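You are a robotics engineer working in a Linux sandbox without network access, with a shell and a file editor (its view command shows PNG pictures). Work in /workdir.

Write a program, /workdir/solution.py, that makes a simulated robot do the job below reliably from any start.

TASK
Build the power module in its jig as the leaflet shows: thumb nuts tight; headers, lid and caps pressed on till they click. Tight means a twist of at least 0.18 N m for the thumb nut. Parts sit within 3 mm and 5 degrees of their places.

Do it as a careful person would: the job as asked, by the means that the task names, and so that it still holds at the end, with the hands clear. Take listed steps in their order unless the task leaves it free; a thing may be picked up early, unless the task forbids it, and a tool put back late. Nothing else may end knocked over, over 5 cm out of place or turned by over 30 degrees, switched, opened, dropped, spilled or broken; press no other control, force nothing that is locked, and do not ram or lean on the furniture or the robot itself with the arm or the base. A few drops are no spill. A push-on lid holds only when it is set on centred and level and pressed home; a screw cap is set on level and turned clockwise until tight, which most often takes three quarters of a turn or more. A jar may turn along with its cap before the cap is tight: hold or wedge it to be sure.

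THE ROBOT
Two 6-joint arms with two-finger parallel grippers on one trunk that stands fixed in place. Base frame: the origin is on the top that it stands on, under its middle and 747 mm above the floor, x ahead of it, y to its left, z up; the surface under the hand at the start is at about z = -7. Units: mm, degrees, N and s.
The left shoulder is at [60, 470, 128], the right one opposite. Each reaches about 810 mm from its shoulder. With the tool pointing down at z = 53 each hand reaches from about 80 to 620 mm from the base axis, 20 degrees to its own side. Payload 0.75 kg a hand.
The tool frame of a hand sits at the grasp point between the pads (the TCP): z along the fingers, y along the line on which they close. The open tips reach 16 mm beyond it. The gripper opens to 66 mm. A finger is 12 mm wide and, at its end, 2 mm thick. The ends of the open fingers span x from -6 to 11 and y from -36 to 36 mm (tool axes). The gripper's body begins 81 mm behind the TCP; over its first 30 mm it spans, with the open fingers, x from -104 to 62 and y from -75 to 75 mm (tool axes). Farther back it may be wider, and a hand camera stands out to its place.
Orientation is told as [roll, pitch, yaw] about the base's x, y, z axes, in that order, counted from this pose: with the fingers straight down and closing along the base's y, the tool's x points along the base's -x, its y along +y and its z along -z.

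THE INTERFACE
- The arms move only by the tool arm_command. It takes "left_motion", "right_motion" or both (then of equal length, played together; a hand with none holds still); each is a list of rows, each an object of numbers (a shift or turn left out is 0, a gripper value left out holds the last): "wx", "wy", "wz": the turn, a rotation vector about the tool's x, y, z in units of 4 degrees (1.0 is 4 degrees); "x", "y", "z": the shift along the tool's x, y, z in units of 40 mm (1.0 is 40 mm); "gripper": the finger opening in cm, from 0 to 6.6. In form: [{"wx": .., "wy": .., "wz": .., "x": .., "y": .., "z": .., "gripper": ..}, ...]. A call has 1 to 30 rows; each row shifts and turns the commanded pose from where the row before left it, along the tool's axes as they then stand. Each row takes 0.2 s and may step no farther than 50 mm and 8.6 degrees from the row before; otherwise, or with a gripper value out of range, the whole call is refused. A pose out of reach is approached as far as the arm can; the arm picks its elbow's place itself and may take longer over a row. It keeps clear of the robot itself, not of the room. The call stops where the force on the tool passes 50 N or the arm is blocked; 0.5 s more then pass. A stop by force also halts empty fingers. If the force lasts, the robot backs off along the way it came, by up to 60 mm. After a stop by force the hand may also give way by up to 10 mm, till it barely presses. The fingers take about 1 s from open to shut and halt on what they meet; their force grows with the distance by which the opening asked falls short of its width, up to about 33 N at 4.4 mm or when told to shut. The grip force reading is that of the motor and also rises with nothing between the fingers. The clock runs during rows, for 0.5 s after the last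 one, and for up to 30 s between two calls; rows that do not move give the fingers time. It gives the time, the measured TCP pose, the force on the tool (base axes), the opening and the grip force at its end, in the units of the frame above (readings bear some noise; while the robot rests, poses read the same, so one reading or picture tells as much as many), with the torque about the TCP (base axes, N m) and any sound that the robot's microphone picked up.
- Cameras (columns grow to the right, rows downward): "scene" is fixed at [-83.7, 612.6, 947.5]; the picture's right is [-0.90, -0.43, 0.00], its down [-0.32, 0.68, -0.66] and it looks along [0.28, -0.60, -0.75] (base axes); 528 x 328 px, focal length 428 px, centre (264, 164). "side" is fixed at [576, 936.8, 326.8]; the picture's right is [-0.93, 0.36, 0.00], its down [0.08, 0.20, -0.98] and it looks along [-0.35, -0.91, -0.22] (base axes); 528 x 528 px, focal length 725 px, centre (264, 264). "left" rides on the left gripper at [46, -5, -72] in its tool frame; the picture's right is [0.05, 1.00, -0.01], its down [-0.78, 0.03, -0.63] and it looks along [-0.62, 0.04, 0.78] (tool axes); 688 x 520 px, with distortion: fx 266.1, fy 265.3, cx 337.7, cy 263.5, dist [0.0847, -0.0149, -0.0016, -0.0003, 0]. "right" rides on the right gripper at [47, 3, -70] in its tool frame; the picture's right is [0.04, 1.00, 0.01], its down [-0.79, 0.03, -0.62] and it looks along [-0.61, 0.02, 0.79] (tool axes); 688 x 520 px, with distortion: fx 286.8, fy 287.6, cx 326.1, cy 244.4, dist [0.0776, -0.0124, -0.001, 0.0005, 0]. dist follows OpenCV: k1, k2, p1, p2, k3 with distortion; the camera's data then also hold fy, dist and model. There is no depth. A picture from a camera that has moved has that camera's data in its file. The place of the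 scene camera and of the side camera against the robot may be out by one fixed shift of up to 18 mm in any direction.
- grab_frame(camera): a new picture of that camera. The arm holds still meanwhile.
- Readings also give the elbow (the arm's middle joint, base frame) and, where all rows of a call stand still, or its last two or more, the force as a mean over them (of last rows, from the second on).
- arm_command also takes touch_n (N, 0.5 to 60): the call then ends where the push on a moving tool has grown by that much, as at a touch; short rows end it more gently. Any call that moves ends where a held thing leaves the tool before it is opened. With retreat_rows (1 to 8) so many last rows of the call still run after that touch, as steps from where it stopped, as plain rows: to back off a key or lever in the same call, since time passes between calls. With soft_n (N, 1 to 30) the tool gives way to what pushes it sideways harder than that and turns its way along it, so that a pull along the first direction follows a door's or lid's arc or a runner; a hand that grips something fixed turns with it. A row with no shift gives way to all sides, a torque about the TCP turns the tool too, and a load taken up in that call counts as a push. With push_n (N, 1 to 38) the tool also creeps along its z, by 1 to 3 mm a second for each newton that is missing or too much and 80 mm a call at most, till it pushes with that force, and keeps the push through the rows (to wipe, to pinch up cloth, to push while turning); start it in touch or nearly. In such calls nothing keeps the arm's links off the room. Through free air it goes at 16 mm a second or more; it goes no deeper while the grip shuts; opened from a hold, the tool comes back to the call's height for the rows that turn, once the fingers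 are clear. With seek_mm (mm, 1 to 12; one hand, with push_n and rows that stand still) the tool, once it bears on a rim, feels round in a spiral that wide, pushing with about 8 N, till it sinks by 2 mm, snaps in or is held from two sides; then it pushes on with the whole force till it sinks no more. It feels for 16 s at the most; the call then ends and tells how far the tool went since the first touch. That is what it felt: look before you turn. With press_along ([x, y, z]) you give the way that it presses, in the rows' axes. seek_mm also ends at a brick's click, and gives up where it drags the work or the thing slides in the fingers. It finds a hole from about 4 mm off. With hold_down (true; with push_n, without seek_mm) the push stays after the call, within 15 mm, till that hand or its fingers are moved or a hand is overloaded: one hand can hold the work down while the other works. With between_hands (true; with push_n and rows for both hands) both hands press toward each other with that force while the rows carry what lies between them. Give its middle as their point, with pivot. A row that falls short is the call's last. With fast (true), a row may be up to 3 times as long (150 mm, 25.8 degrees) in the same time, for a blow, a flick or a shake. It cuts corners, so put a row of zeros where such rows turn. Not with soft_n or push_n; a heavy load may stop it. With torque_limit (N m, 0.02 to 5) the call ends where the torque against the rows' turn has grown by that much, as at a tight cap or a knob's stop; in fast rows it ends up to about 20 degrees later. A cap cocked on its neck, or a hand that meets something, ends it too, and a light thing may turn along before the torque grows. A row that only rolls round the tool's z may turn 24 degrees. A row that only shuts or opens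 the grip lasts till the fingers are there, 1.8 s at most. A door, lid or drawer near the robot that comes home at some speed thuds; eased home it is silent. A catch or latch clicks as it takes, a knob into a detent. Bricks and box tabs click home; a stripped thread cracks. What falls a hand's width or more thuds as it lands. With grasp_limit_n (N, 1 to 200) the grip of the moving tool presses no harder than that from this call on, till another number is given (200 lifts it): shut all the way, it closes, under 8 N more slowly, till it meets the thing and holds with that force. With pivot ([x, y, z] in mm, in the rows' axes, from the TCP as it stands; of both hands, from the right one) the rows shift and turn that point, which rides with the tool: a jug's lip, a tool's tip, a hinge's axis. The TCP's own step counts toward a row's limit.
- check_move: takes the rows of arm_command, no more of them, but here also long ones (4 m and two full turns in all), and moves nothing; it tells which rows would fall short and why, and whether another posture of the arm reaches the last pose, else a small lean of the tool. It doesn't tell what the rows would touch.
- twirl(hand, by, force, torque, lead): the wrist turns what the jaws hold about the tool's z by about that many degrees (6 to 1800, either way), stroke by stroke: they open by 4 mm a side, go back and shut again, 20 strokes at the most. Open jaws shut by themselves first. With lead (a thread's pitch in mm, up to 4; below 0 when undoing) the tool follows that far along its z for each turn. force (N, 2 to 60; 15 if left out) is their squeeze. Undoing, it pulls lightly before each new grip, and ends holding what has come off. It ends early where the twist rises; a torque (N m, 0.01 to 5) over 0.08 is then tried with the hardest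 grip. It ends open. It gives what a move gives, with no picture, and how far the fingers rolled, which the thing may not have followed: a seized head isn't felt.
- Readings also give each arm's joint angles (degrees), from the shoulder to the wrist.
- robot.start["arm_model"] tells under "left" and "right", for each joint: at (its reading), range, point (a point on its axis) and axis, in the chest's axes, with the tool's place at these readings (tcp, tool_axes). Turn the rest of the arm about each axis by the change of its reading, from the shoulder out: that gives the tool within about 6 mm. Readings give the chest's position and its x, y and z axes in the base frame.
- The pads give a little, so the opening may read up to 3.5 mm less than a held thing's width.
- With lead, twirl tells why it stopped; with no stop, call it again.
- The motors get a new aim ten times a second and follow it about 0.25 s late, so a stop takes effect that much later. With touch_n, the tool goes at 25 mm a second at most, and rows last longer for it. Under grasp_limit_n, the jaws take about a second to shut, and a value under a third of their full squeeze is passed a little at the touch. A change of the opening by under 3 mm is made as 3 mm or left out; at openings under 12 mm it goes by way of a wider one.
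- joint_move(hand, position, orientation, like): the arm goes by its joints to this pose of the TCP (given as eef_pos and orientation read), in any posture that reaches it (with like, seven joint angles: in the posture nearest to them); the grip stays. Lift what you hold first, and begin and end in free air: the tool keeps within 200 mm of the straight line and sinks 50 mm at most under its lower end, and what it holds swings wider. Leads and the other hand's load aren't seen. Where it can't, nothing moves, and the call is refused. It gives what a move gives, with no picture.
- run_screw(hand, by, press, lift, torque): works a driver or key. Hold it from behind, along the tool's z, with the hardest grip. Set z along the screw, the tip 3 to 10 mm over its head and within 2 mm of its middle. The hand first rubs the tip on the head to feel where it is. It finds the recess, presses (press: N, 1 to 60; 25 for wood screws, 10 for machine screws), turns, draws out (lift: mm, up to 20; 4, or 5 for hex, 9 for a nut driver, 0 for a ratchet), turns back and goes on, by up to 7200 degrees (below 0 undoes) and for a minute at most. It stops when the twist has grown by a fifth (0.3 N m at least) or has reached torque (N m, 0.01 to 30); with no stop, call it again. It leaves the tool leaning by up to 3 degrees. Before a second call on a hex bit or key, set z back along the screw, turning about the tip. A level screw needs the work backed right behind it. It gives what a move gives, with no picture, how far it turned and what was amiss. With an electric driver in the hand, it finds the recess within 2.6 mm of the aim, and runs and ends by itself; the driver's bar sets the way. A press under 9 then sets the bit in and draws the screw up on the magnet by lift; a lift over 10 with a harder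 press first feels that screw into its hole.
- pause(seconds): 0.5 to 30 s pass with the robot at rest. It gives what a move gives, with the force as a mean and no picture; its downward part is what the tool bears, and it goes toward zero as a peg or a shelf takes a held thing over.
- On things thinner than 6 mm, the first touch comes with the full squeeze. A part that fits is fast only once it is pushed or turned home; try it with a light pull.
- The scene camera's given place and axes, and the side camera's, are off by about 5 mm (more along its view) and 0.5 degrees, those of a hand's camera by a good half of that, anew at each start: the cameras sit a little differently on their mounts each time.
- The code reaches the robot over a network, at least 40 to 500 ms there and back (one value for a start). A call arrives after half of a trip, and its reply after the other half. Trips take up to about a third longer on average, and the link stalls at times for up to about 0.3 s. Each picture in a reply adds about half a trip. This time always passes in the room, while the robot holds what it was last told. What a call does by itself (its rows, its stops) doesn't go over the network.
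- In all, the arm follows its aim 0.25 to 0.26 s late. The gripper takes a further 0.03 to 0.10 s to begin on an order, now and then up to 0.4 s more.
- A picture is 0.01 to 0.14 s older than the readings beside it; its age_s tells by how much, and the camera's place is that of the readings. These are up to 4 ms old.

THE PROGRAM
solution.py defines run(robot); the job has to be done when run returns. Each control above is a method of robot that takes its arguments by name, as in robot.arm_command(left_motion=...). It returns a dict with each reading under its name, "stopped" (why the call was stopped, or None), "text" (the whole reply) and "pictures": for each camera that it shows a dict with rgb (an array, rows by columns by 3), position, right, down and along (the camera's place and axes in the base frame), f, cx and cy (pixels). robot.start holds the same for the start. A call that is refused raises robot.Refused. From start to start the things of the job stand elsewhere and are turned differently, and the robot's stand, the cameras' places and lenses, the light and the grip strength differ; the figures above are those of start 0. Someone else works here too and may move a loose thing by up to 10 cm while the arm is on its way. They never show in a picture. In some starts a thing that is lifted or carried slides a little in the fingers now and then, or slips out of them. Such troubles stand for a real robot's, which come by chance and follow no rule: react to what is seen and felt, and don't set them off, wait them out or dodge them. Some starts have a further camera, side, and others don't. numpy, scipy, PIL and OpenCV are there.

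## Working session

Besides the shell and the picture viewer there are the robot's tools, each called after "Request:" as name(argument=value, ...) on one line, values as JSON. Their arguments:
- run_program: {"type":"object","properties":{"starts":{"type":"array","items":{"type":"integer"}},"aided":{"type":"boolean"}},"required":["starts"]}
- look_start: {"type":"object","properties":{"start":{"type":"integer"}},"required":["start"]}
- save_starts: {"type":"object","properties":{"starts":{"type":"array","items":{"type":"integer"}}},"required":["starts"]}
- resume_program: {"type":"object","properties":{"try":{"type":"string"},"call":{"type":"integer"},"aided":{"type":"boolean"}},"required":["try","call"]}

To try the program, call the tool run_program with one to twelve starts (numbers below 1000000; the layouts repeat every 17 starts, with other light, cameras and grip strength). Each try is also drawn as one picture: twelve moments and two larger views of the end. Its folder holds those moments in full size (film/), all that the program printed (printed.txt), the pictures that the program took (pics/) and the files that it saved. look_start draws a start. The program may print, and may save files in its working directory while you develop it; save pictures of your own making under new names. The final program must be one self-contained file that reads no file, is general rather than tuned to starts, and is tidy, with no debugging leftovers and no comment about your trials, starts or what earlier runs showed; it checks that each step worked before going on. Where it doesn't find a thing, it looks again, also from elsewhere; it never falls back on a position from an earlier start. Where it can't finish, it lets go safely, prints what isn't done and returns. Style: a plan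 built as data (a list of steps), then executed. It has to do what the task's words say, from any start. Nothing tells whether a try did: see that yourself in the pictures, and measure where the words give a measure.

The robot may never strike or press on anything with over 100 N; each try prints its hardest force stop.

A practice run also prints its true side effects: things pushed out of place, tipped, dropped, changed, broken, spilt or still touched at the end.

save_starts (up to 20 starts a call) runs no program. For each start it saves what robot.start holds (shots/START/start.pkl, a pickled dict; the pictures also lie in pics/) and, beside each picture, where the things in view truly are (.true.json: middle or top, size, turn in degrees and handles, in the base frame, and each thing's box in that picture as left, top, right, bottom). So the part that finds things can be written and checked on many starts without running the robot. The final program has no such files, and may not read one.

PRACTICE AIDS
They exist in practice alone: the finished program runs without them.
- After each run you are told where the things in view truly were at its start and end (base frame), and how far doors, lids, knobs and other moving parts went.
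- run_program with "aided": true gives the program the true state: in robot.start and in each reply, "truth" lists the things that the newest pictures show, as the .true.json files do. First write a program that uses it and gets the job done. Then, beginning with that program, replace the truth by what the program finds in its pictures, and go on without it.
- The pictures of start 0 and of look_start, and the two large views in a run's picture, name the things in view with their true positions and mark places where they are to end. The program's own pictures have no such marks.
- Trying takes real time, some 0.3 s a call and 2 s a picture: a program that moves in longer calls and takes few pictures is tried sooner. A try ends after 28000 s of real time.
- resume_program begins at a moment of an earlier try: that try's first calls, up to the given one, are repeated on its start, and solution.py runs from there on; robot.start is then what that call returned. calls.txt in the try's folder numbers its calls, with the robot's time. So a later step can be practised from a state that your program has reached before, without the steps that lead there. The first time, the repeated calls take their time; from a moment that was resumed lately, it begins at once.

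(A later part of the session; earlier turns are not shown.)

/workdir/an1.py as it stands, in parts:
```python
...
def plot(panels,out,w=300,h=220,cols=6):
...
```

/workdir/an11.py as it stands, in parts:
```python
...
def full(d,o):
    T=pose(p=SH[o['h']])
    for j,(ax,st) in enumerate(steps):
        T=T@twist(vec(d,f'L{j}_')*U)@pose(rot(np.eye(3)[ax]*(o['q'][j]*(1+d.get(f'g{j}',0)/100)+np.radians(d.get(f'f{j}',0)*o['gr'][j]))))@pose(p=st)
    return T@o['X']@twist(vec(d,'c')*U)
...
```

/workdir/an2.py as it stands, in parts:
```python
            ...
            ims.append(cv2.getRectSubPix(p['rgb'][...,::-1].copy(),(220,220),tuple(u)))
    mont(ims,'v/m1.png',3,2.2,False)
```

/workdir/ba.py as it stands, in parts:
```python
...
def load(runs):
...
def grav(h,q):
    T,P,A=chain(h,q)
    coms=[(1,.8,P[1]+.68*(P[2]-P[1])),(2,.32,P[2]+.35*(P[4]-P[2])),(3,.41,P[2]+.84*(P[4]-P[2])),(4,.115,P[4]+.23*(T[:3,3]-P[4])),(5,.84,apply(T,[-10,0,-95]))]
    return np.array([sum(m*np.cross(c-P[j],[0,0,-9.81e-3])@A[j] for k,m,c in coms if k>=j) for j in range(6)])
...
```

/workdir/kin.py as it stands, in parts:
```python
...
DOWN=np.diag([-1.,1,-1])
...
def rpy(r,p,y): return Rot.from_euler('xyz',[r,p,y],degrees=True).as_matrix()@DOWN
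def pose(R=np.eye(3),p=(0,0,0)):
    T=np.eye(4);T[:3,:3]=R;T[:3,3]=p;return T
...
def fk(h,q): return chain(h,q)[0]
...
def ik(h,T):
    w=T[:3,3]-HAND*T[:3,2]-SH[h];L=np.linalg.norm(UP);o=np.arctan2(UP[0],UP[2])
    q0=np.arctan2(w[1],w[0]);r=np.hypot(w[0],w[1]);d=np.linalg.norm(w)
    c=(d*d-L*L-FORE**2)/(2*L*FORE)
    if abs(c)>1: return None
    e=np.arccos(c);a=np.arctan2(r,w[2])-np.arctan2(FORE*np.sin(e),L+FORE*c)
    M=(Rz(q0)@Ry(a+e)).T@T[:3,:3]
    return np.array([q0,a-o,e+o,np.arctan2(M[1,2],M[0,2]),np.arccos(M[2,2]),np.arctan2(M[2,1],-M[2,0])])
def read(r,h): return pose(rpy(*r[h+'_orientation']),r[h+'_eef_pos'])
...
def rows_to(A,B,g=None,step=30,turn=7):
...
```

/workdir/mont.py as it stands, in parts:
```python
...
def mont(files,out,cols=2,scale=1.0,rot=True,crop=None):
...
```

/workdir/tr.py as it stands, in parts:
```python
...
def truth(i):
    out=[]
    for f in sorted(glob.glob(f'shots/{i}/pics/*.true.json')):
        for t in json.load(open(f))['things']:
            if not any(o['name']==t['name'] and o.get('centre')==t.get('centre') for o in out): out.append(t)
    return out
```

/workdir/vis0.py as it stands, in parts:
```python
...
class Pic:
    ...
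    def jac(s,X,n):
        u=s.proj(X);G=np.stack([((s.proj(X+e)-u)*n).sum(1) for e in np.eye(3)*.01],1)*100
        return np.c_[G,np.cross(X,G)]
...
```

View /workdir/start0/pics/000_scene.png

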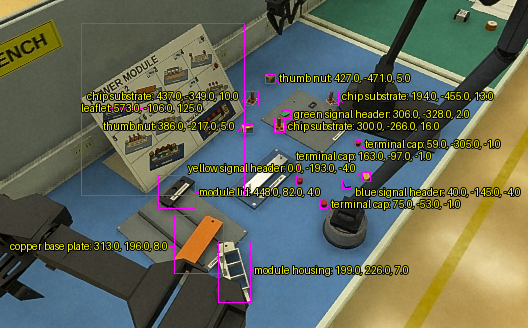

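```bash
cd /workdir; cat tr.py mont.py an8.py; cat shots/0/pics/*scene.true.json | head -60; python3 -c "
from tr import *
for i in range(17):
    t=truth(i)
    print(i,len(t))
"
```

```text
import json,glob
def truth(i):
    out=[]
    for f in sorted(glob.glob(f'shots/{i}/pics/*.true.json')):
        for t in json.load(open(f))['things']:
            if not any(o['name']==t['name'] and o.get('centre')==t.get('centre') for o in out): out.append(t)
    return out
import sys,cv2,numpy as np,glob
def mont(files,out,cols=2,scale=1.0,rot=True,crop=None):
    ims=[]
    for f in files:
        im=cv2.imread(f) if isinstance(f,str) else f
        if rot and im.shape[1]==688: im=im[::-1,::-1].copy()
        if im.shape[:2]!=(520,688) and isinstance(f,str):
            c=np.zeros((520,688,3),np.uint8); c[:min(520,im.shape[0]),:min(688,im.shape[1])]=im[:520,:688]; im=c
        if crop: im=im[crop[1]:crop[3],crop[0]:crop[2]]
        im=cv2.resize(im,None,fx=scale,fy=scale,interpolation=cv2.INTER_CUBIC if scale>1 else cv2.INTER_AREA)
        if isinstance(f,str): cv2.putText(im,f.split('/')[-1][:-4],(3,16),0,0.55,(0,255,255),1)
        ims.append(im)
    while len(ims)%cols: ims.append(np.zeros_like(ims[0]))
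    cv2.imwrite(out,np.vstack([np.hstack(ims[k:k+cols]) for k in range(0,len(ims),cols)]))
if __name__=='__main__':
    run,cols,scale=sys.argv[1],int(sys.argv[2]),float(sys.argv[3])
    d=glob.glob(f'runs/{run}*')[0]
    mont([glob.glob(f'{d}/pics/{int(n):03d}_*.png')[0] for n in sys.argv[4:]],'v/m.png',cols,scale)
from vis0 import *
from mont import mont
import pickle
L=pickle.load(open('runs/004_start0/log.pkl','rb'))
OFF={'right':np.radians([0,-.6,.15,.92,-1.07,2.59]),'left':np.radians([0.5,-.1,0,-2.69,.46,4.59])}
def look(p,C,c,half,n=230):
    z=unit(c-C[:3,3]);x=unit(np.cross(z,[0,0,1.]));y=np.cross(z,x);a=np.linspace(-half,half,n)
    P=c+a[None,:,None]*x+a[:,None,None]*y
    return cv2.remap(p.rgb[...,::-1],p.proj(apply(inv(C),P)).astype(np.float32),None,cv2.INTER_CUBIC)
if __name__=='__main__':
  ims=[]
  for name,c,half in (('S',[300,-266,14],30),('N',[386,-217,5],27),('g',[306,-328,2],22),('C',[163,-97,0],18),('L',[448,82,4],60),('K',[270,-340,0],60)):
    for e in [e for e in L if e['tag']==name][::1][::1][:12][::1][0:12:1][::1]:
        h=e['h'];p=Pic(e['pics'][h]);T=read(e['r'],h);C=fk(h,ik(h,T)+OFF[h])@inv(T)@p.C
        ims.append(look(p,C,np.array(c,float),half))
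    ims[-12:]=[ims[-12+k] for k in (0,1,3,5,6,8,10,11)]
  mont(ims,'v/m.png',8,1,False)
{"time_s": 0.0, "things": [{"name": "copper base plate", "centre": [313.0, 196.0, 8.0], "size": [156.0, 51.0, 4.0], "yaw": -92.0, "tilt": 0, "foot_top_z": [7.0, 10.0], "box": [174, 215, 223, 273]}, {"name": "module housing", "centre": [199.0, 226.0, 7.0], "size": [156.0, 51.0, 15.0], "yaw": 133.0, "tilt": 5, "foot_top_z": [-7.0, 22.0], "box": [218, 241, 250, 302]}, {"name": "chip substrate", "centre": [437.0, -349.0, 10.0], "size": [29.0, 33.0, 35.0], "yaw": 180.0, "tilt": 0, "foot_top_z": [-7.0, 28.0], "box": [245, 91, 258, 105]}, {"name": "chip substrate", "centre": [300.0, -266.0, 16.0], "size": [29.0, 33.0, 35.0], "yaw": -151.0, "tilt": 0, "foot_top_z": [-2.0, 33.0], "box": [274, 117, 284, 132]}, {"name": "chip substrate", "centre": [194.0, -455.0, 13.0], "size": [29.0, 33.0, 35.0], "yaw": -128.0, "tilt": 10, "foot_top_z": [-8.0, 34.0], "box": [325, 91, 338, 105]}, {"name": "thumb nut", "centre": [427.0, -471.0, 5.0], "size": [25.0, 25.0, 33.0], "yaw": -18.0, "tilt": 90, "foot_top_z": [-7.0, 18.0], "box": [265, 74, 275, 83]}, {"name": "thumb nut", "centre": [386.0, -217.0, 5.0], "size": [25.0, 25.0, 33.0], "yaw": -141.0, "tilt": 90, "foot_top_z": [-7.0, 18.0], "box": [241, 124, 253, 133]}, {"name": "blue signal header", "centre": [40.0, -145.0, -4.0], "size": [17.0, 8.0, 25.0], "yaw": 38.0, "tilt": 90, "foot_top_z": [-7.0, 0.0], "box": [342, 179, 351, 188]}, {"name": "green signal header", "centre": [306.0, -328.0, 2.0], "size": [17.0, 8.0, 25.0], "yaw": 152.0, "tilt": 90, "foot_top_z": [-2.0, 6.0], "box": [281, 110, 290, 118]}, {"name": "yellow signal header", "centre": [0.0, -193.0, -4.0], "size": [17.0, 8.0, 25.0], "yaw": 30.0, "tilt": 90, "foot_top_z": [-7.0, 0.0], "box": [362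, 172, 370, 181]}, {"name": "module lid", "centre": [448.0, 82.0, 4.0], "size": [106.0, 39.0, 14.0], "yaw": -96.0, "tilt": 5, "foot_top_z": [-8.0, 16.0], "box": [158, 175, 195, 208]}, {"name": "terminal cap", "centre": [59.0, -305.0, -1.0], "size": [18.0, 18.0, 14.0], "yaw": -160.0, "tilt": 0, "foot_top_z": [-7.0, 6.0], "box": [355, 140, 361, 147]}, {"name": "terminal cap", "centre": [163.0, -97.0, -1.0], "size": [18.0, 18.0, 14.0], "yaw": -75.0, "tilt": 0, "foot_top_z": [-7.0, 6.0], "box": [296, 177, 303, 185]}, {"name": "terminal cap", "centre": [75.0, -53.0, -1.0], "size": [18.0, 18.0, 14.0], "yaw": -23.0, "tilt": 0, "foot_top_z": [-7.0, 6.0], "box": [320, 199, 327, 208]}, {"name": "leaflet", "centre": [573.0, -106.0, 125.0], "size": [420.0, 193.0, 265.0], "yaw": -102.0, "tilt": 0, "foot_top_z": [-7.0, 258.0], "box": [81, 23, 244, 195]}]}0 15
1 15
2 15
3 14
4 15
5 15
6 15
7 15
8 14
9 14
10 15
11 15
12 15
13 15
14 15
15 15
16 15
```

```bash
cd /workdir; ls runs/004_start0 runs/004_start0/pics | head -30; ls runs/004_start0/pics | wc -l; ls v
```

```text
runs/004_start0:
calls.txt
film
film.png
log.pkl
pics
printed.txt
solution.py

runs/004_start0/pics:
000_left.json
000_left.png
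000_right.json
000_right.png
000_scene.json
000_scene.png
000_side.json
000_side.png
004_right.json
004_right.png
006_right.json
006_right.png
009_right.json
009_right.png
011_right.json
011_right.png
013_right.json
013_right.png
015_right.json
015_right.png
300
m.png
m1.png
scenes0.png
scenes1.png
scenes2.png
```

```bash
cd /workdir; cat > lay.py <<'E'
from tr import *
import numpy as np,cv2
ims=[]
col={'copper':(0,128,255),'module h':(200,200,200),'chip':(0,80,160),'thumb':(0,200,200),'blue':(255,60,0),'green':(0,200,0),'yellow':(0,255,255),'module l':(90,90,90),'terminal':(0,0,255),'leaf':(255,255,255)}
S=.4
def px(p): return tuple(np.rint([(620-p[1])*S,(760-p[0])*S]).astype(int))
for i in range(17):
    im=np.full((int(900*S),int(1240*S),3),30,np.uint8)
    for c in ((0,0),(60,470),(60,-470)): cv2.circle(im,px(c),int(55*S),(120,120,120),1)
    for c in ((60,470),(60,-470)): cv2.circle(im,px(c),int(590*S),(70,70,70),1)
    for t in truth(i):
        c=[v for k,v in col.items() if t['name'].startswith(k)][0];a=np.radians(t['yaw']);R=np.array([[np.cos(a),-np.sin(a)],[np.sin(a),np.cos(a)]])
        sz=np.array(t['size'][:2]) if t['tilt']<45 else np.array(t['size'])[[0,2]]
        P=np.array([[-1,-1],[1,-1],[1,1],[-1,1]])*sz/2@R.T+t['centre'][:2]
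        P=np.array([px(p) for p in P]);(cv2.polylines(im,[P],True,c) if t['name']=='leaflet' else cv2.fillPoly(im,[P],c))
        if t['tilt'] not in (0,90): cv2.putText(im,str(t['tilt']),px(np.array(t['centre'])+[0,-20,0]),0,.35,(255,255,255))
    cv2.putText(im,str(i),(5,20),0,.6,(0,255,0));im[-1]=255;im[:,-1]=255;ims.append(im)
from mont import mont
mont(ims[:9],'v/m.png',3,1,False);mont(ims[9:],'v/m1.png',3,1,False)
E
python3 lay.py
```

```text
(no output)
```

View /workdir/v/m.png

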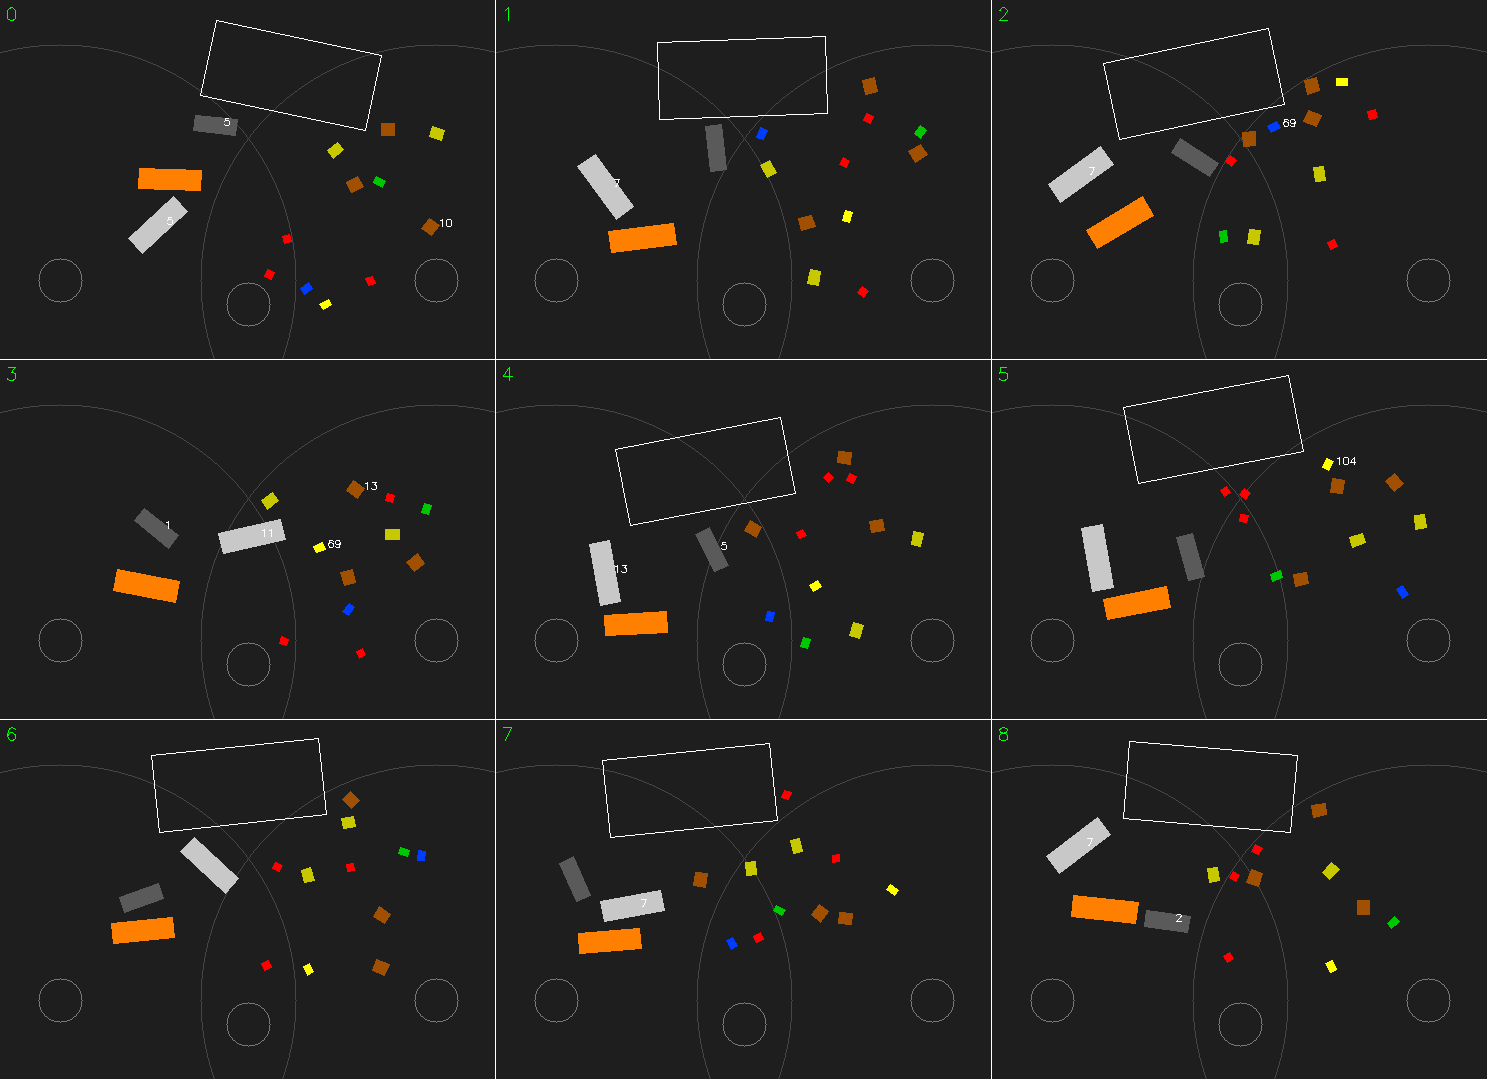

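View /workdir/v/m1.png

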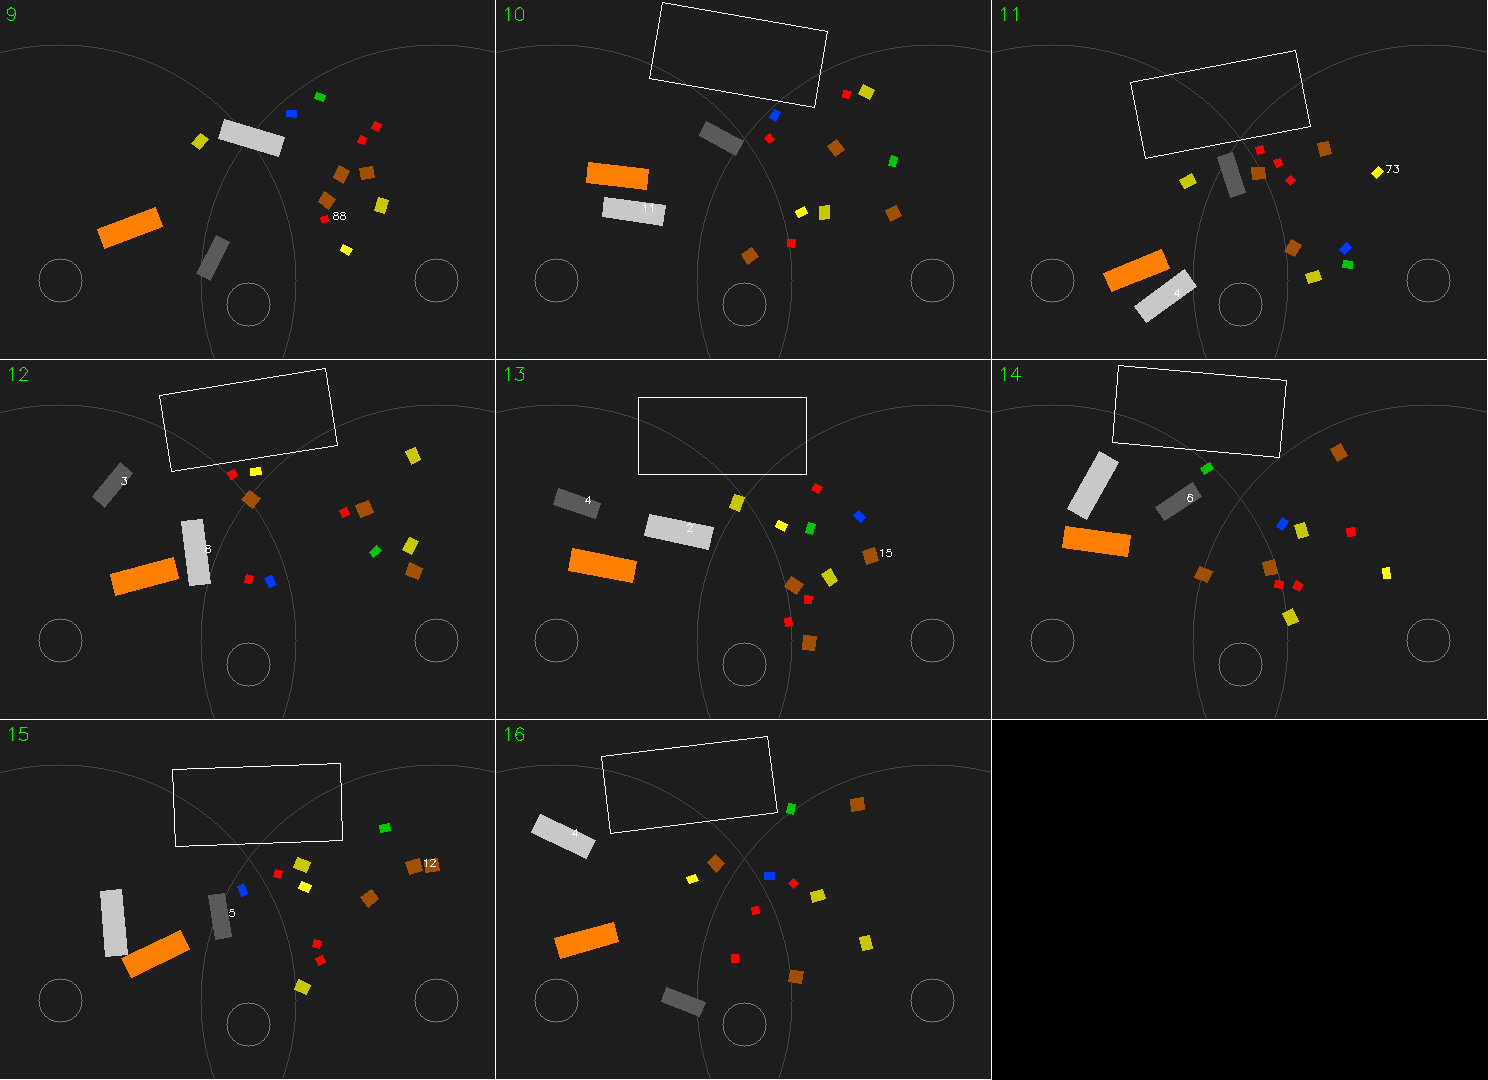

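```bash
cd /workdir; ls runs/003_start0/pics/*.png | sed -n '5,200p' | xargs -n1 basename | tr '\n' ' ' | cut -c1-1500; python3 an8.py; cp v/m.png v/m1.png; python3 mont.py 003_start0 2 1 2 40 100 140
```

```text
004_right.png 007_right.png 009_right.png 012_right.png 014_right.png 016_right.png 019_right.png 021_right.png 024_right.png 026_right.png 029_right.png 031_right.png 034_right.png 036_right.png 039_right.png 041_right.png 044_right.png 046_right.png 049_right.png 052_right.png 054_right.png 057_right.png 059_right.png 062_right.png 064_right.png 067_right.png 069_right.png 072_right.png 074_right.png 077_right.png 079_right.png 082_right.png 084_right.png 087_right.png 089_right.png 092_right.png 094_right.png 097_right.png 099_right.png 101_right.png 104_right.png 106_right.png 108_right.png 111_right.png 113_right.png 115_right.png 118_right.png 120_right.png 122_right.png 125_right.png 127_right.png 129_right.png 132_right.png 134_right.png 136_right.png 138_right.png 141_right.png 143_right.png 145_right.png 147_right.png 150_right.png 152_right.png 154_right.png 156_right.png 158_right.png 160_right.png 162_right.png 165_right.png 167_right.png 169_right.png 171_right.png 173_right.png 175_right.png 177_right.png 180_right.png 182_right.png 184_right.png 186_right.png 188_right.png 190_right.png 192_right.png 228_right.png 230_side.png 232_right.png 233_side.png 235_right.png 236_side.png 238_right.png 239_side.png 241_right.png 242_side.png 244_right.png 245_side.png 248_right.png 249_side.png 253_left.png 255_left.png 257_left.png 260_left.png 262_left.png 264_left.png 266_left.png 269_left.png 271_left.png 273_left.png 275_left.png 277_left.png 279_left.png 281_leftTraceback (most recent call last):
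  File "/workdir/mont.py", line 18, in <module>
    mont([glob.glob(f'{d}/pics/{int(n):03d}_*.png')[0] for n in sys.argv[4:]],'v/m.png',cols,scale)
          ~~~~~~~~~~~~~~~~~~~~~~~~~~~~~~~~~~~~~~~~~^^^
IndexError: list index out of range
```

View /workdir/v/m1.png

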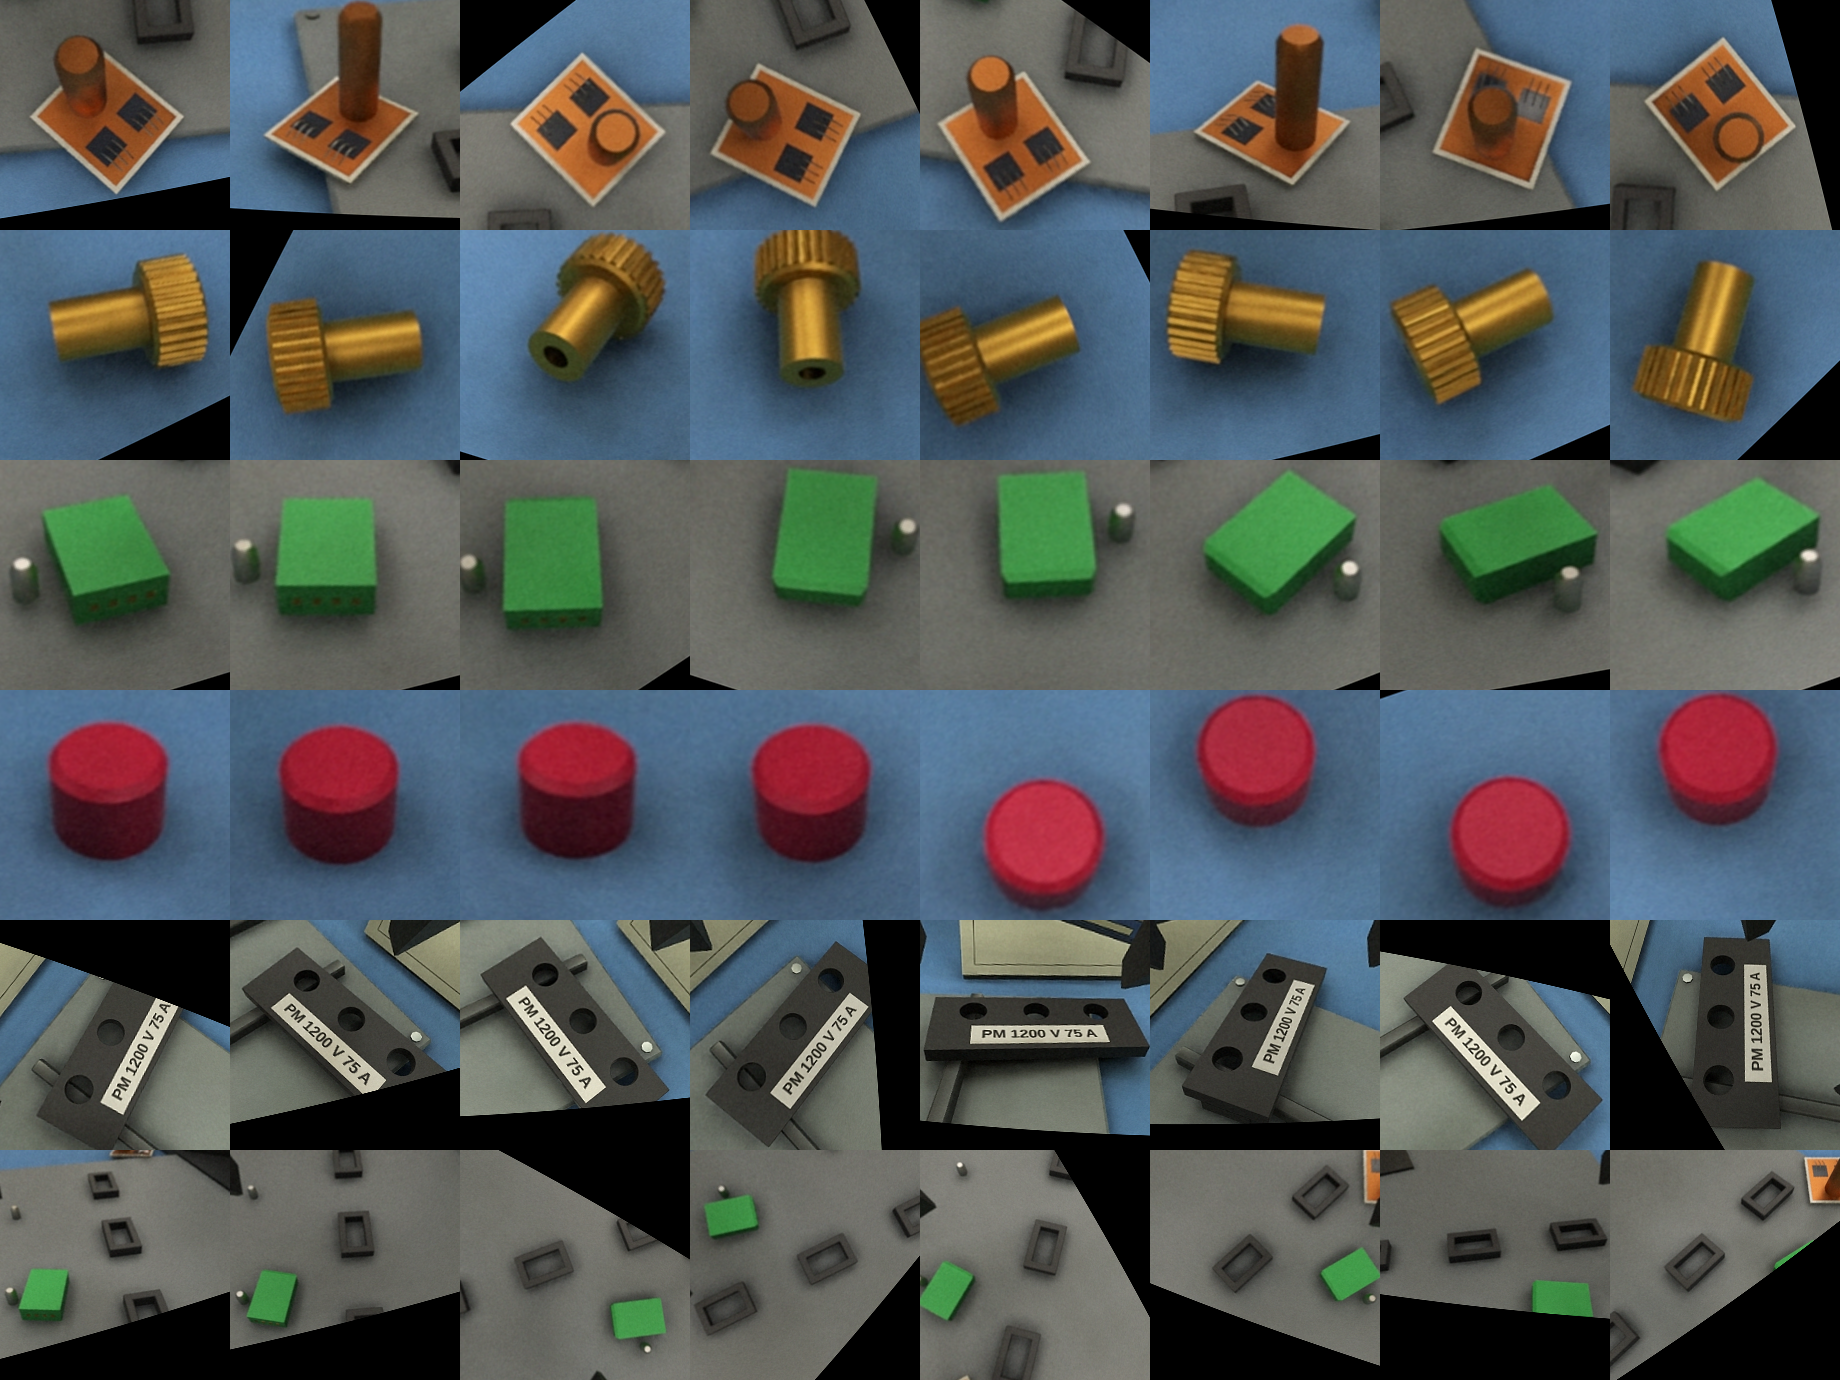

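```bash
cd /workdir; python3 mont.py 003_start0 2 1 4 41 125 238
```

```text
(no output)
```

View /workdir/v/m.png

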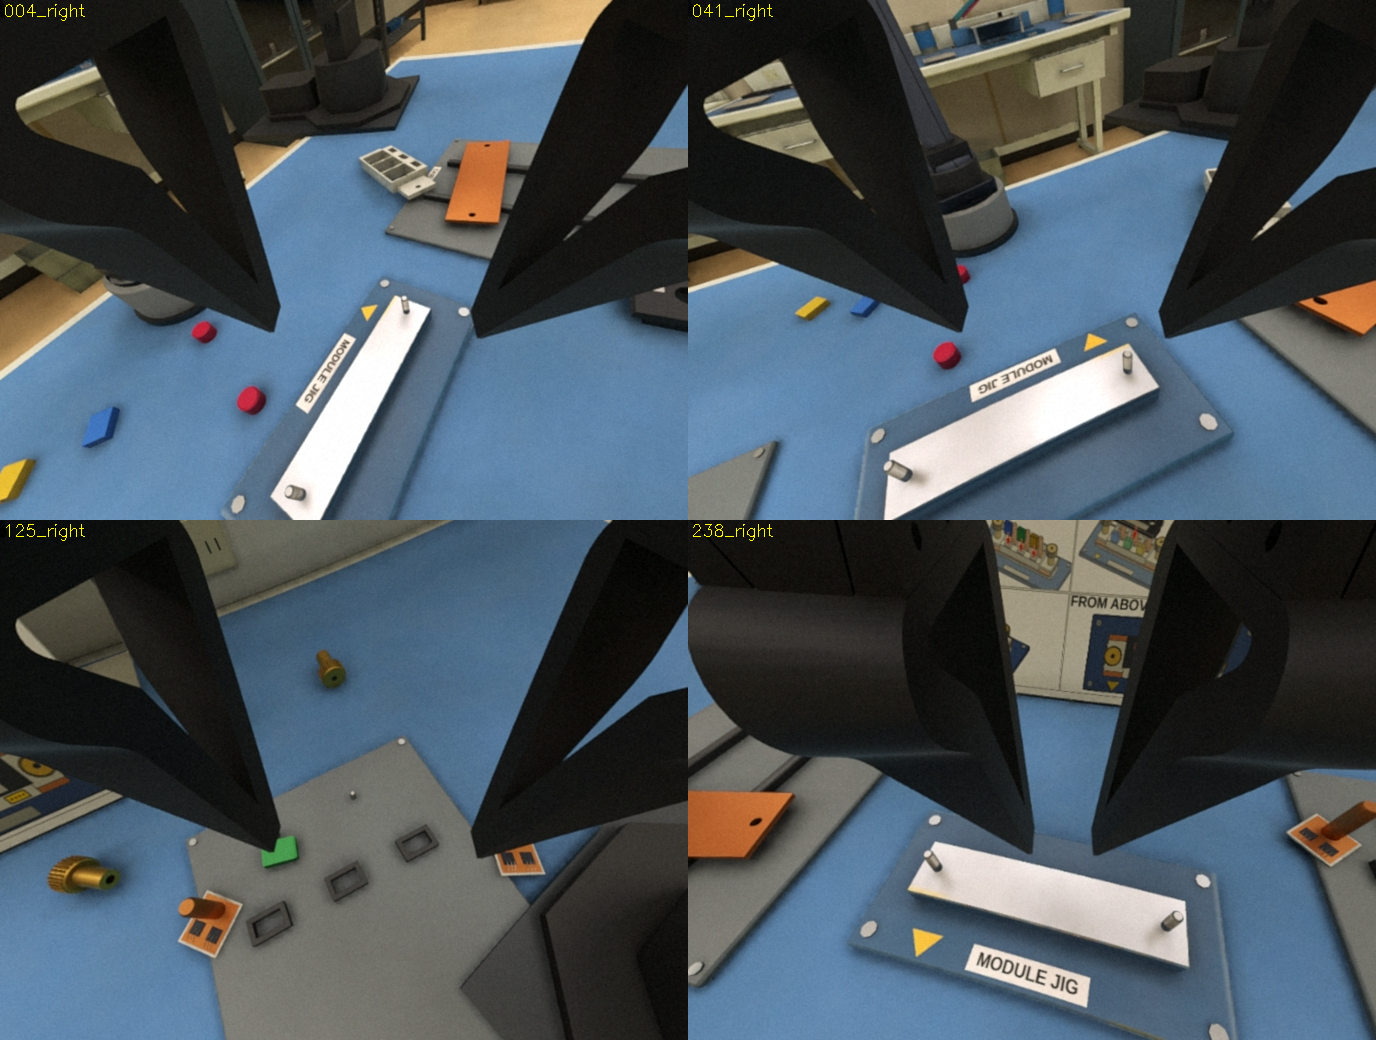

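```bash
cd /workdir; df -h . | tail -1; du -sh runs; cat an1.py | head -30; cat > an15.py <<'E'
from ba import *
from an1 import plot
for run in ['004_start0','003_start17']:
  L=pickle.load(open(f'runs/{run}/log.pkl','rb'))
  for e in L: e.pop('pics',None)
  for h in ('right','left'):
    D=[]
    for e in L:
        if e['h']!=h or e['r']['stopped'] or 'cmd' not in e: continue
        r=e['r'];q=ik(h,read(r,h));qc=ik(h,e['cmd'])
        if q is None or qc is None or abs(qc-q).max()>.06: continue
        J=jac(h,q);tau=J[:3].T@np.array(r[h+'_wrist_force'])/1000+J[3:].T@np.array(r[h+'_moment'])
        D.append(np.r_[np.degrees(qc-q),tau,grav(h,q)])
    D=np.array(D);print(run,h,len(D))
    for j in range(6):
        A=np.c_[D[:,6+j],D[:,12+j],np.ones(len(D))];w=np.ones(len(D))
        for it in range(10):
            x=np.linalg.lstsq(A*w[:,None],D[:,j]*w,rcond=1e-6)[0];e=D[:,j]-A@x;w=1/np.sqrt(1+(e/.1)**2)
        print(j,'deg/Nm, g, const',x.round(3),'res',(np.median(abs(e))*1.5).round(3),'tau range',np.percentile(D[:,6+j],[5,25,75,95]))
E
OMP_NUM_THREADS=1 python3 an15.py
```

```text
/dev/vda        252G  2.6G   79G   4% /
1.2G	runs
from kin import *
import pickle,sys
np.set_printoptions(precision=2,suppress=True,linewidth=200)
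def plot(panels,out,w=300,h=220,cols=6):
    ims=[]
    for name,x,y,*c in panels:
        im=np.full((h,w,3),255,np.uint8);x=np.array(x);y=np.array(y)
        X=(x-x.min())/(np.ptp(x)+1e-9)*(w-20)+10;Y=h-18-(y-y.min())/(np.ptp(y)+1e-9)*(h-38)
        for i,(a,b) in enumerate(zip(X,Y)): cv2.circle(im,(int(a),int(b)),2,(0,0,220) if c and c[0][i] else (200,0,0),-1)
        cv2.putText(im,'%s y %.2f..%.2f'%(name,y.min(),y.max()),(2,12),0,.4,(0,0,0));cv2.putText(im,'x %.2f..%.2f'%(x.min(),x.max()),(2,h-3),0,.4,(0,0,0));im[:,-1]=0;im[-1]=0
        ims.append(im)
    while len(ims)%cols: ims.append(ims[0]*0)
    cv2.imwrite(out,np.vstack([np.hstack(ims[k:k+cols]) for k in range(0,len(ims),cols)]))
if __name__=='__main__':
  P=[]
  for s,h in ((0,'right'),(0,'left'),(17,'left'),(34,'left')):
    L=[e for e in pickle.load(open(f'runs/003_start{s}/log.pkl','rb')) if e['h']==h]
    q=np.array([ik(h,read(e['r'],h)) for e in L]);qc=np.array([ik(h,e['cmd']) for e in L])
    tau=np.array([jac(h,a).T@np.r_[np.array(e['r'][h+'_mean force'])/1000,e['r'][h+'_moment']] for a,e in zip(q,L)])
    er=np.degrees(q-qc);dq=np.degrees(np.diff(q,axis=0,prepend=q[:1]))
    for j in range(6): P.append((f'{s}{h} j{j} err/dq',np.clip(dq[:,j],-2,2),er[:,j],np.arange(len(L))>60))
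    if s==0:
      for j in range(6): P.append((f'{s}{h} j{j} tau/err',er[:,j],tau[:,j],np.arange(len(L))>60))
    print([(e['r'][h+'_grip_width'],e['r'][h+'_gripper_force']) for e in L[112:119]])
    D=np.array([(inv(read(e['r'],h))@campose(e['pics'][h]))[:3,3] for e in L if 'pics' in e]);print(D.mean(0),D.std(0))
  plot(P,'v/m.png')
004_start0 right 203
0 deg/Nm, g, const [-0.46  0.    0.02] res 0.365 tau range [-0.72 -0.28  0.3   0.64]
1 deg/Nm, g, const [-0.29  0.02 -0.83] res 0.657 tau range [-1.27 -0.2   0.73  1.81]
2 deg/Nm, g, const [-0.22 -0.1  -0.2 ] res 0.319 tau range [-2.89 -2.21  2.59  3.28]
3 deg/Nm, g, const [ 0.18 -0.41  0.03] res 0.235 tau range [-0.4  -0.18  0.19  0.43]
4 deg/Nm, g, const [ 0.11 -0.41  0.07] res 0.265 tau range [-1.83 -1.26  1.26  2.  ]
5 deg/Nm, g, const [-3.6  -0.17  0.03] res 0.234 tau range [-0.16 -0.12  0.1   0.14]
004_start0 left 155
0 deg/Nm, g, const [-0.26  0.    0.02] res 0.284 tau range [-0.77 -0.33  0.22  0.74]
1 deg/Nm, g, const [-0.25 -0.02 -0.53] res 0.732 tau range [-1.33 -0.41  1.12  2.02]
2 deg/Nm, g, const [-0.18 -0.05 -0.38] res 0.251 tau range [-3.54 -1.61  2.61  3.71]
3 deg/Nm, g, const [-0.16 -0.76 -0.04] res 0.207 tau range [-0.35 -0.19  0.15  0.35]
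4 deg/Nm, g, const [ 0.02 -0.26  0.03] res 0.211 tau range [-2.84 -0.82  1.35  2.86]
5 deg/Nm, g, const [-2.65  0.54 -0.01] res 0.208 tau range [-0.15 -0.1   0.11  0.16]
003_start17 right 0Traceback (most recent call last):
  File "/workdir/an15.py", line 16, in <module>
    A=np.c_[D[:,6+j],D[:,12+j],np.ones(len(D))];w=np.ones(len(D))
            ~^^^^^^^
IndexError: too many indices for array: array is 1-dimensional, but 2 were indexed
```

```bash
cd /workdir; cat > an15.py <<'E'
from ba import *
from an1 import plot
P=[]
L=pickle.load(open(f'runs/004_start0/log.pkl','rb'))
for h in ('right','left'):
    D=[]
    for e in L:
        if e['h']!=h or e['tag'] not in ('ramp','rest'): continue
        r=e['r'];q=ik(h,read(r,h));qc=ik(h,e['cmd'])
        J=jac(h,q);tau=J[:3].T@np.array(r[h+'_wrist_force'])/1000+J[3:].T@np.array(r[h+'_moment'])
        D.append(np.r_[np.degrees(qc),np.degrees(q),tau])
    D=np.array(D);n=np.arange(len(D))
    for j in range(6): P.append((f'{h} q{j} vs qc',D[:,j]-D[0,j],D[:,6+j]-D[0,j],(n>=20)&(n<38)))
    for j in range(6): P.append((f'{h} tau{j} vs n',n,D[:,12+j],(n>=20)&(n<38)))
plot(P,'v/m.png')
print(L[10]['r']['text'])
E
OMP_NUM_THREADS=1 python3 an15.py
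```

```text
clock: 12.6
left_eef_pos: [395.8, 471.5, 268.2]
left_orientation: [-0.1, 1.2, -0.1]
left_wrist_force: [0.8, -0.3, 0.9]
left_moment: [0.04, 0.09, 0.0]
left_grip_width: 66.0
left_gripper_force: 0.1
left_joint angles: [-0.3, -3.3, 0.0, 86.2, 0.1, 98.3, -0.4]
left_elbow: [102.0, 470.1, 430.9]
right_eef_pos: [246.0, -84.1, 138.8]
right_orientation: [-1.8, 1.3, 0.1]
right_wrist_force: [-1.8, -5.5, -0.2]
right_moment: [0.08, -0.1, 0.07]
right_grip_width: 66.0
right_gripper_force: 0.1
right_joint angles: [64.1, 16.5, 0.0, 85.1, 0.4, 80.6, 63.8]
right_elbow: [122.0, -342.0, 398.9]
right joints allow a turn about the tool's z of: [110.0, -240.0]
chest position: [-0.1, 0.2, 128.0]
chest axes: [[1.0, 0.0, 0.0], [0.0, 1.0, 0.0], [0.0, 0.0, 1.0]]
```

View /workdir/v/m.png

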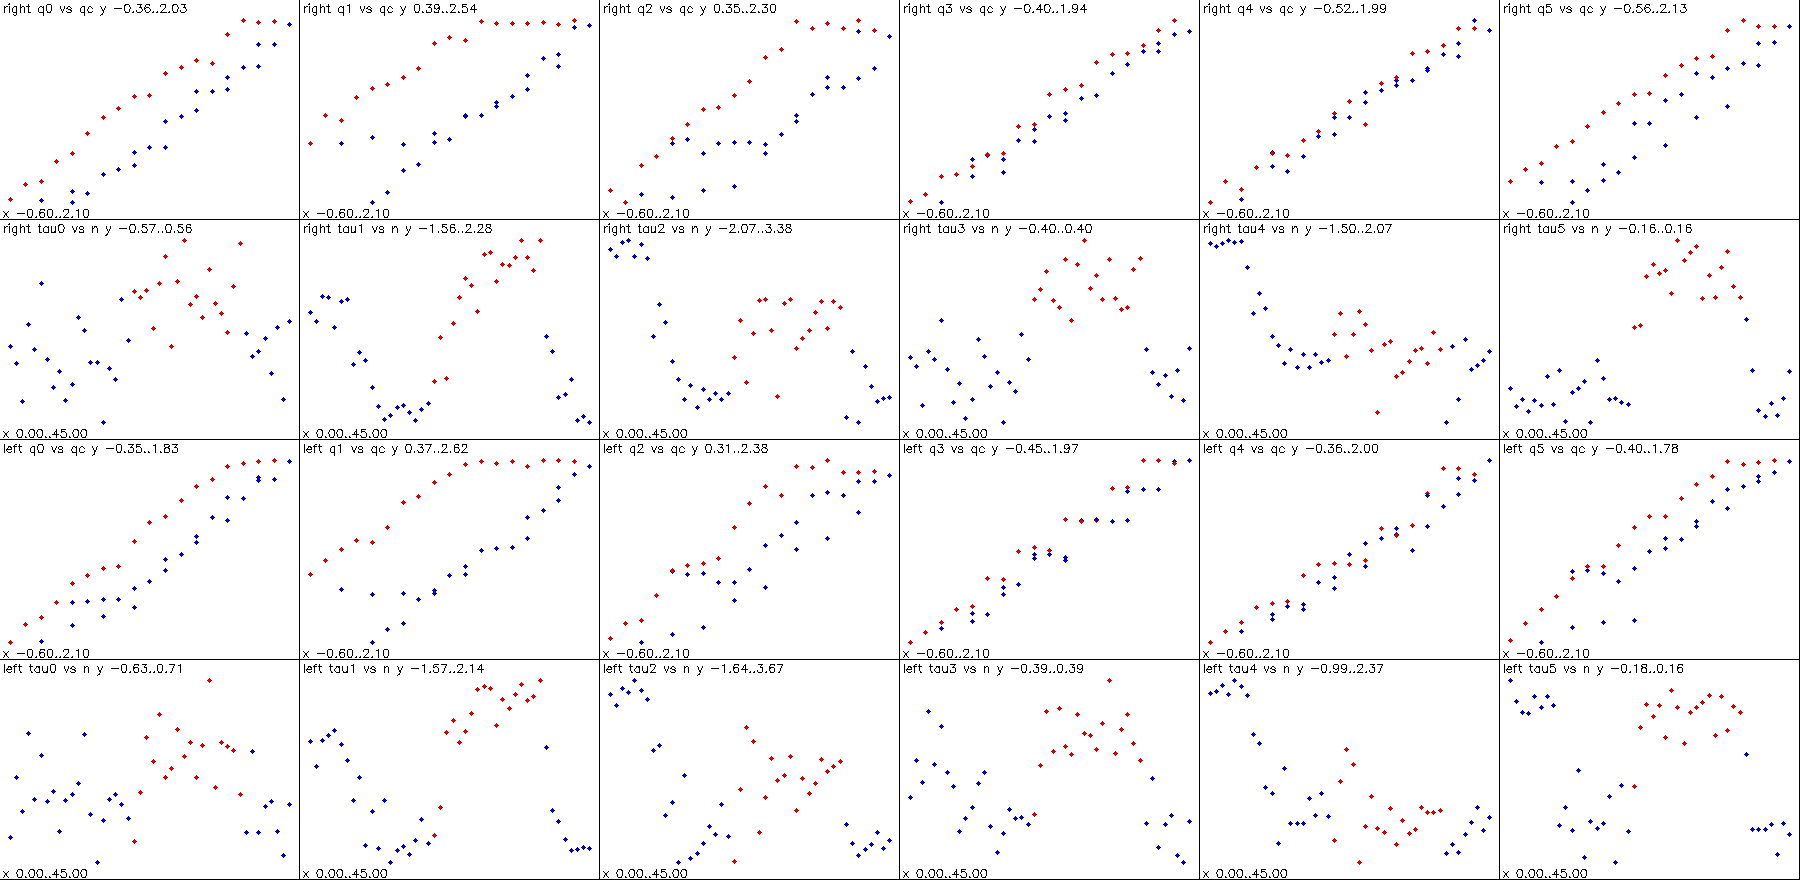

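```bash
cd /workdir; cat > solution.py <<'E'
import sys; sys.path.insert(0,'/workdir')
import pickle,time
from kin import *
np.set_printoptions(precision=2,suppress=True,linewidth=200)
LOG=[]
def run(robot):
    last=robot.start
    cmd={h:read(last,h) for h in ('left','right')}
    def go(h,T,g=None,hold=0,tag='',step=40,**kw):
        nonlocal last
        rows=rows_to(cmd[h],T,g,step,8)+[dict(x=0)]*hold
        for k in range(0,len(rows),30): last=robot.arm_command(**{h+'_motion':rows[k:k+30]},**kw)
        cmd[h]=T
        if last['stopped']: print(last['stopped']);cmd[h]=read(last,h)
        LOG.append(dict(h=h,cmd=T,r=last,tag=tag))
    def jm(h,T):
        nonlocal last
        last=robot.joint_move(hand=h,position=list(T[:3,3]),orientation=list(Rot.from_matrix(T[:3,:3]@DOWN).as_euler('xyz',degrees=True)))
        cmd[h]=T;LOG.append(dict(h=h,cmd=T,r=last,tag='jm'))
    h='right'
    T=pose(rpy(0,0,60),[340,-80,50]);jm(h,T);q=ik(h,T)
    for j in (0,3,4,1):
        for d in [.06]*(24 if j!=1 else 30)+[-.06]*(16 if j!=1 else 0):
            q=q+np.radians(d)*np.eye(6)[j];go(h,fk(h,q),tag=f'j{j}')
    for i in range(20):
        q=q+np.radians(.01)*(-1)**i;go(h,fk(h,q),tag='tiny')
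    for i in range(10):
        go(h,fk(h,q-np.radians(2)));go(h,fk(h,q),tag='rep',step=40 if i<5 else 4,hold=2)
    go(h,cmd[h],0,5)
    for R in (rpy(0,0,60),rpy(0,-40,0)):
        T=pose(R,np.array([340,-80,25])-16*R[:,2]);go(h,T)
        for i in range(16):
            T=pose(R,T[:3,3]-[0,0,2]);go(h,T,hold=2,tag='down');print(last[h+'_eef_pos'],last[h+'_mean force'],T[2,3].round(1))
        q=ik(h,read(last,h));C=np.radians([1,.2,.25,.35,.27,3]);J=jac(h,q)[:3]/1000
        from ba import grav
        for F in ([0,0,-10],[0,0,-20],[0,0,-30],[6,0,-30],[-6,0,-30],[0,6,-30],[0,-6,-30],[0,0,-30],[0,0,-20],[0,0,-10],[0,0,0]):
            go(h,fk(h,q+C*(J.T@F-grav(h,q))),hold=3,tag='press',step=5);print(F,last[h+'_eef_pos'],last[h+'_orientation'],last[h+'_mean force'],last[h+'_moment'],(cmd[h][:3,3]-last[h+'_eef_pos']))
        last=robot.arm_command(right_motion=[dict(x=0)]*15,push_n=25,press_along=list(R.T@[0,0,-1.]));print('\n'.join(l for l in last['text'].split('\n') if not l.startswith(('left','chest'))))
        last=robot.arm_command(right_motion=[dict(x=0)]*3);print(last[h+'_eef_pos'],last[h+'_mean force'])
        cmd[h]=read(last,h);go(h,pose(cmd[h][:3,:3],cmd[h][:3,3]+[0,0,60]));print(last[h+'_eef_pos']-cmd[h][:3,3])
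        jm(h,cmd[h])
    pickle.dump(LOG,open('log.pkl','wb'))
E
```

```text
(no output)
```

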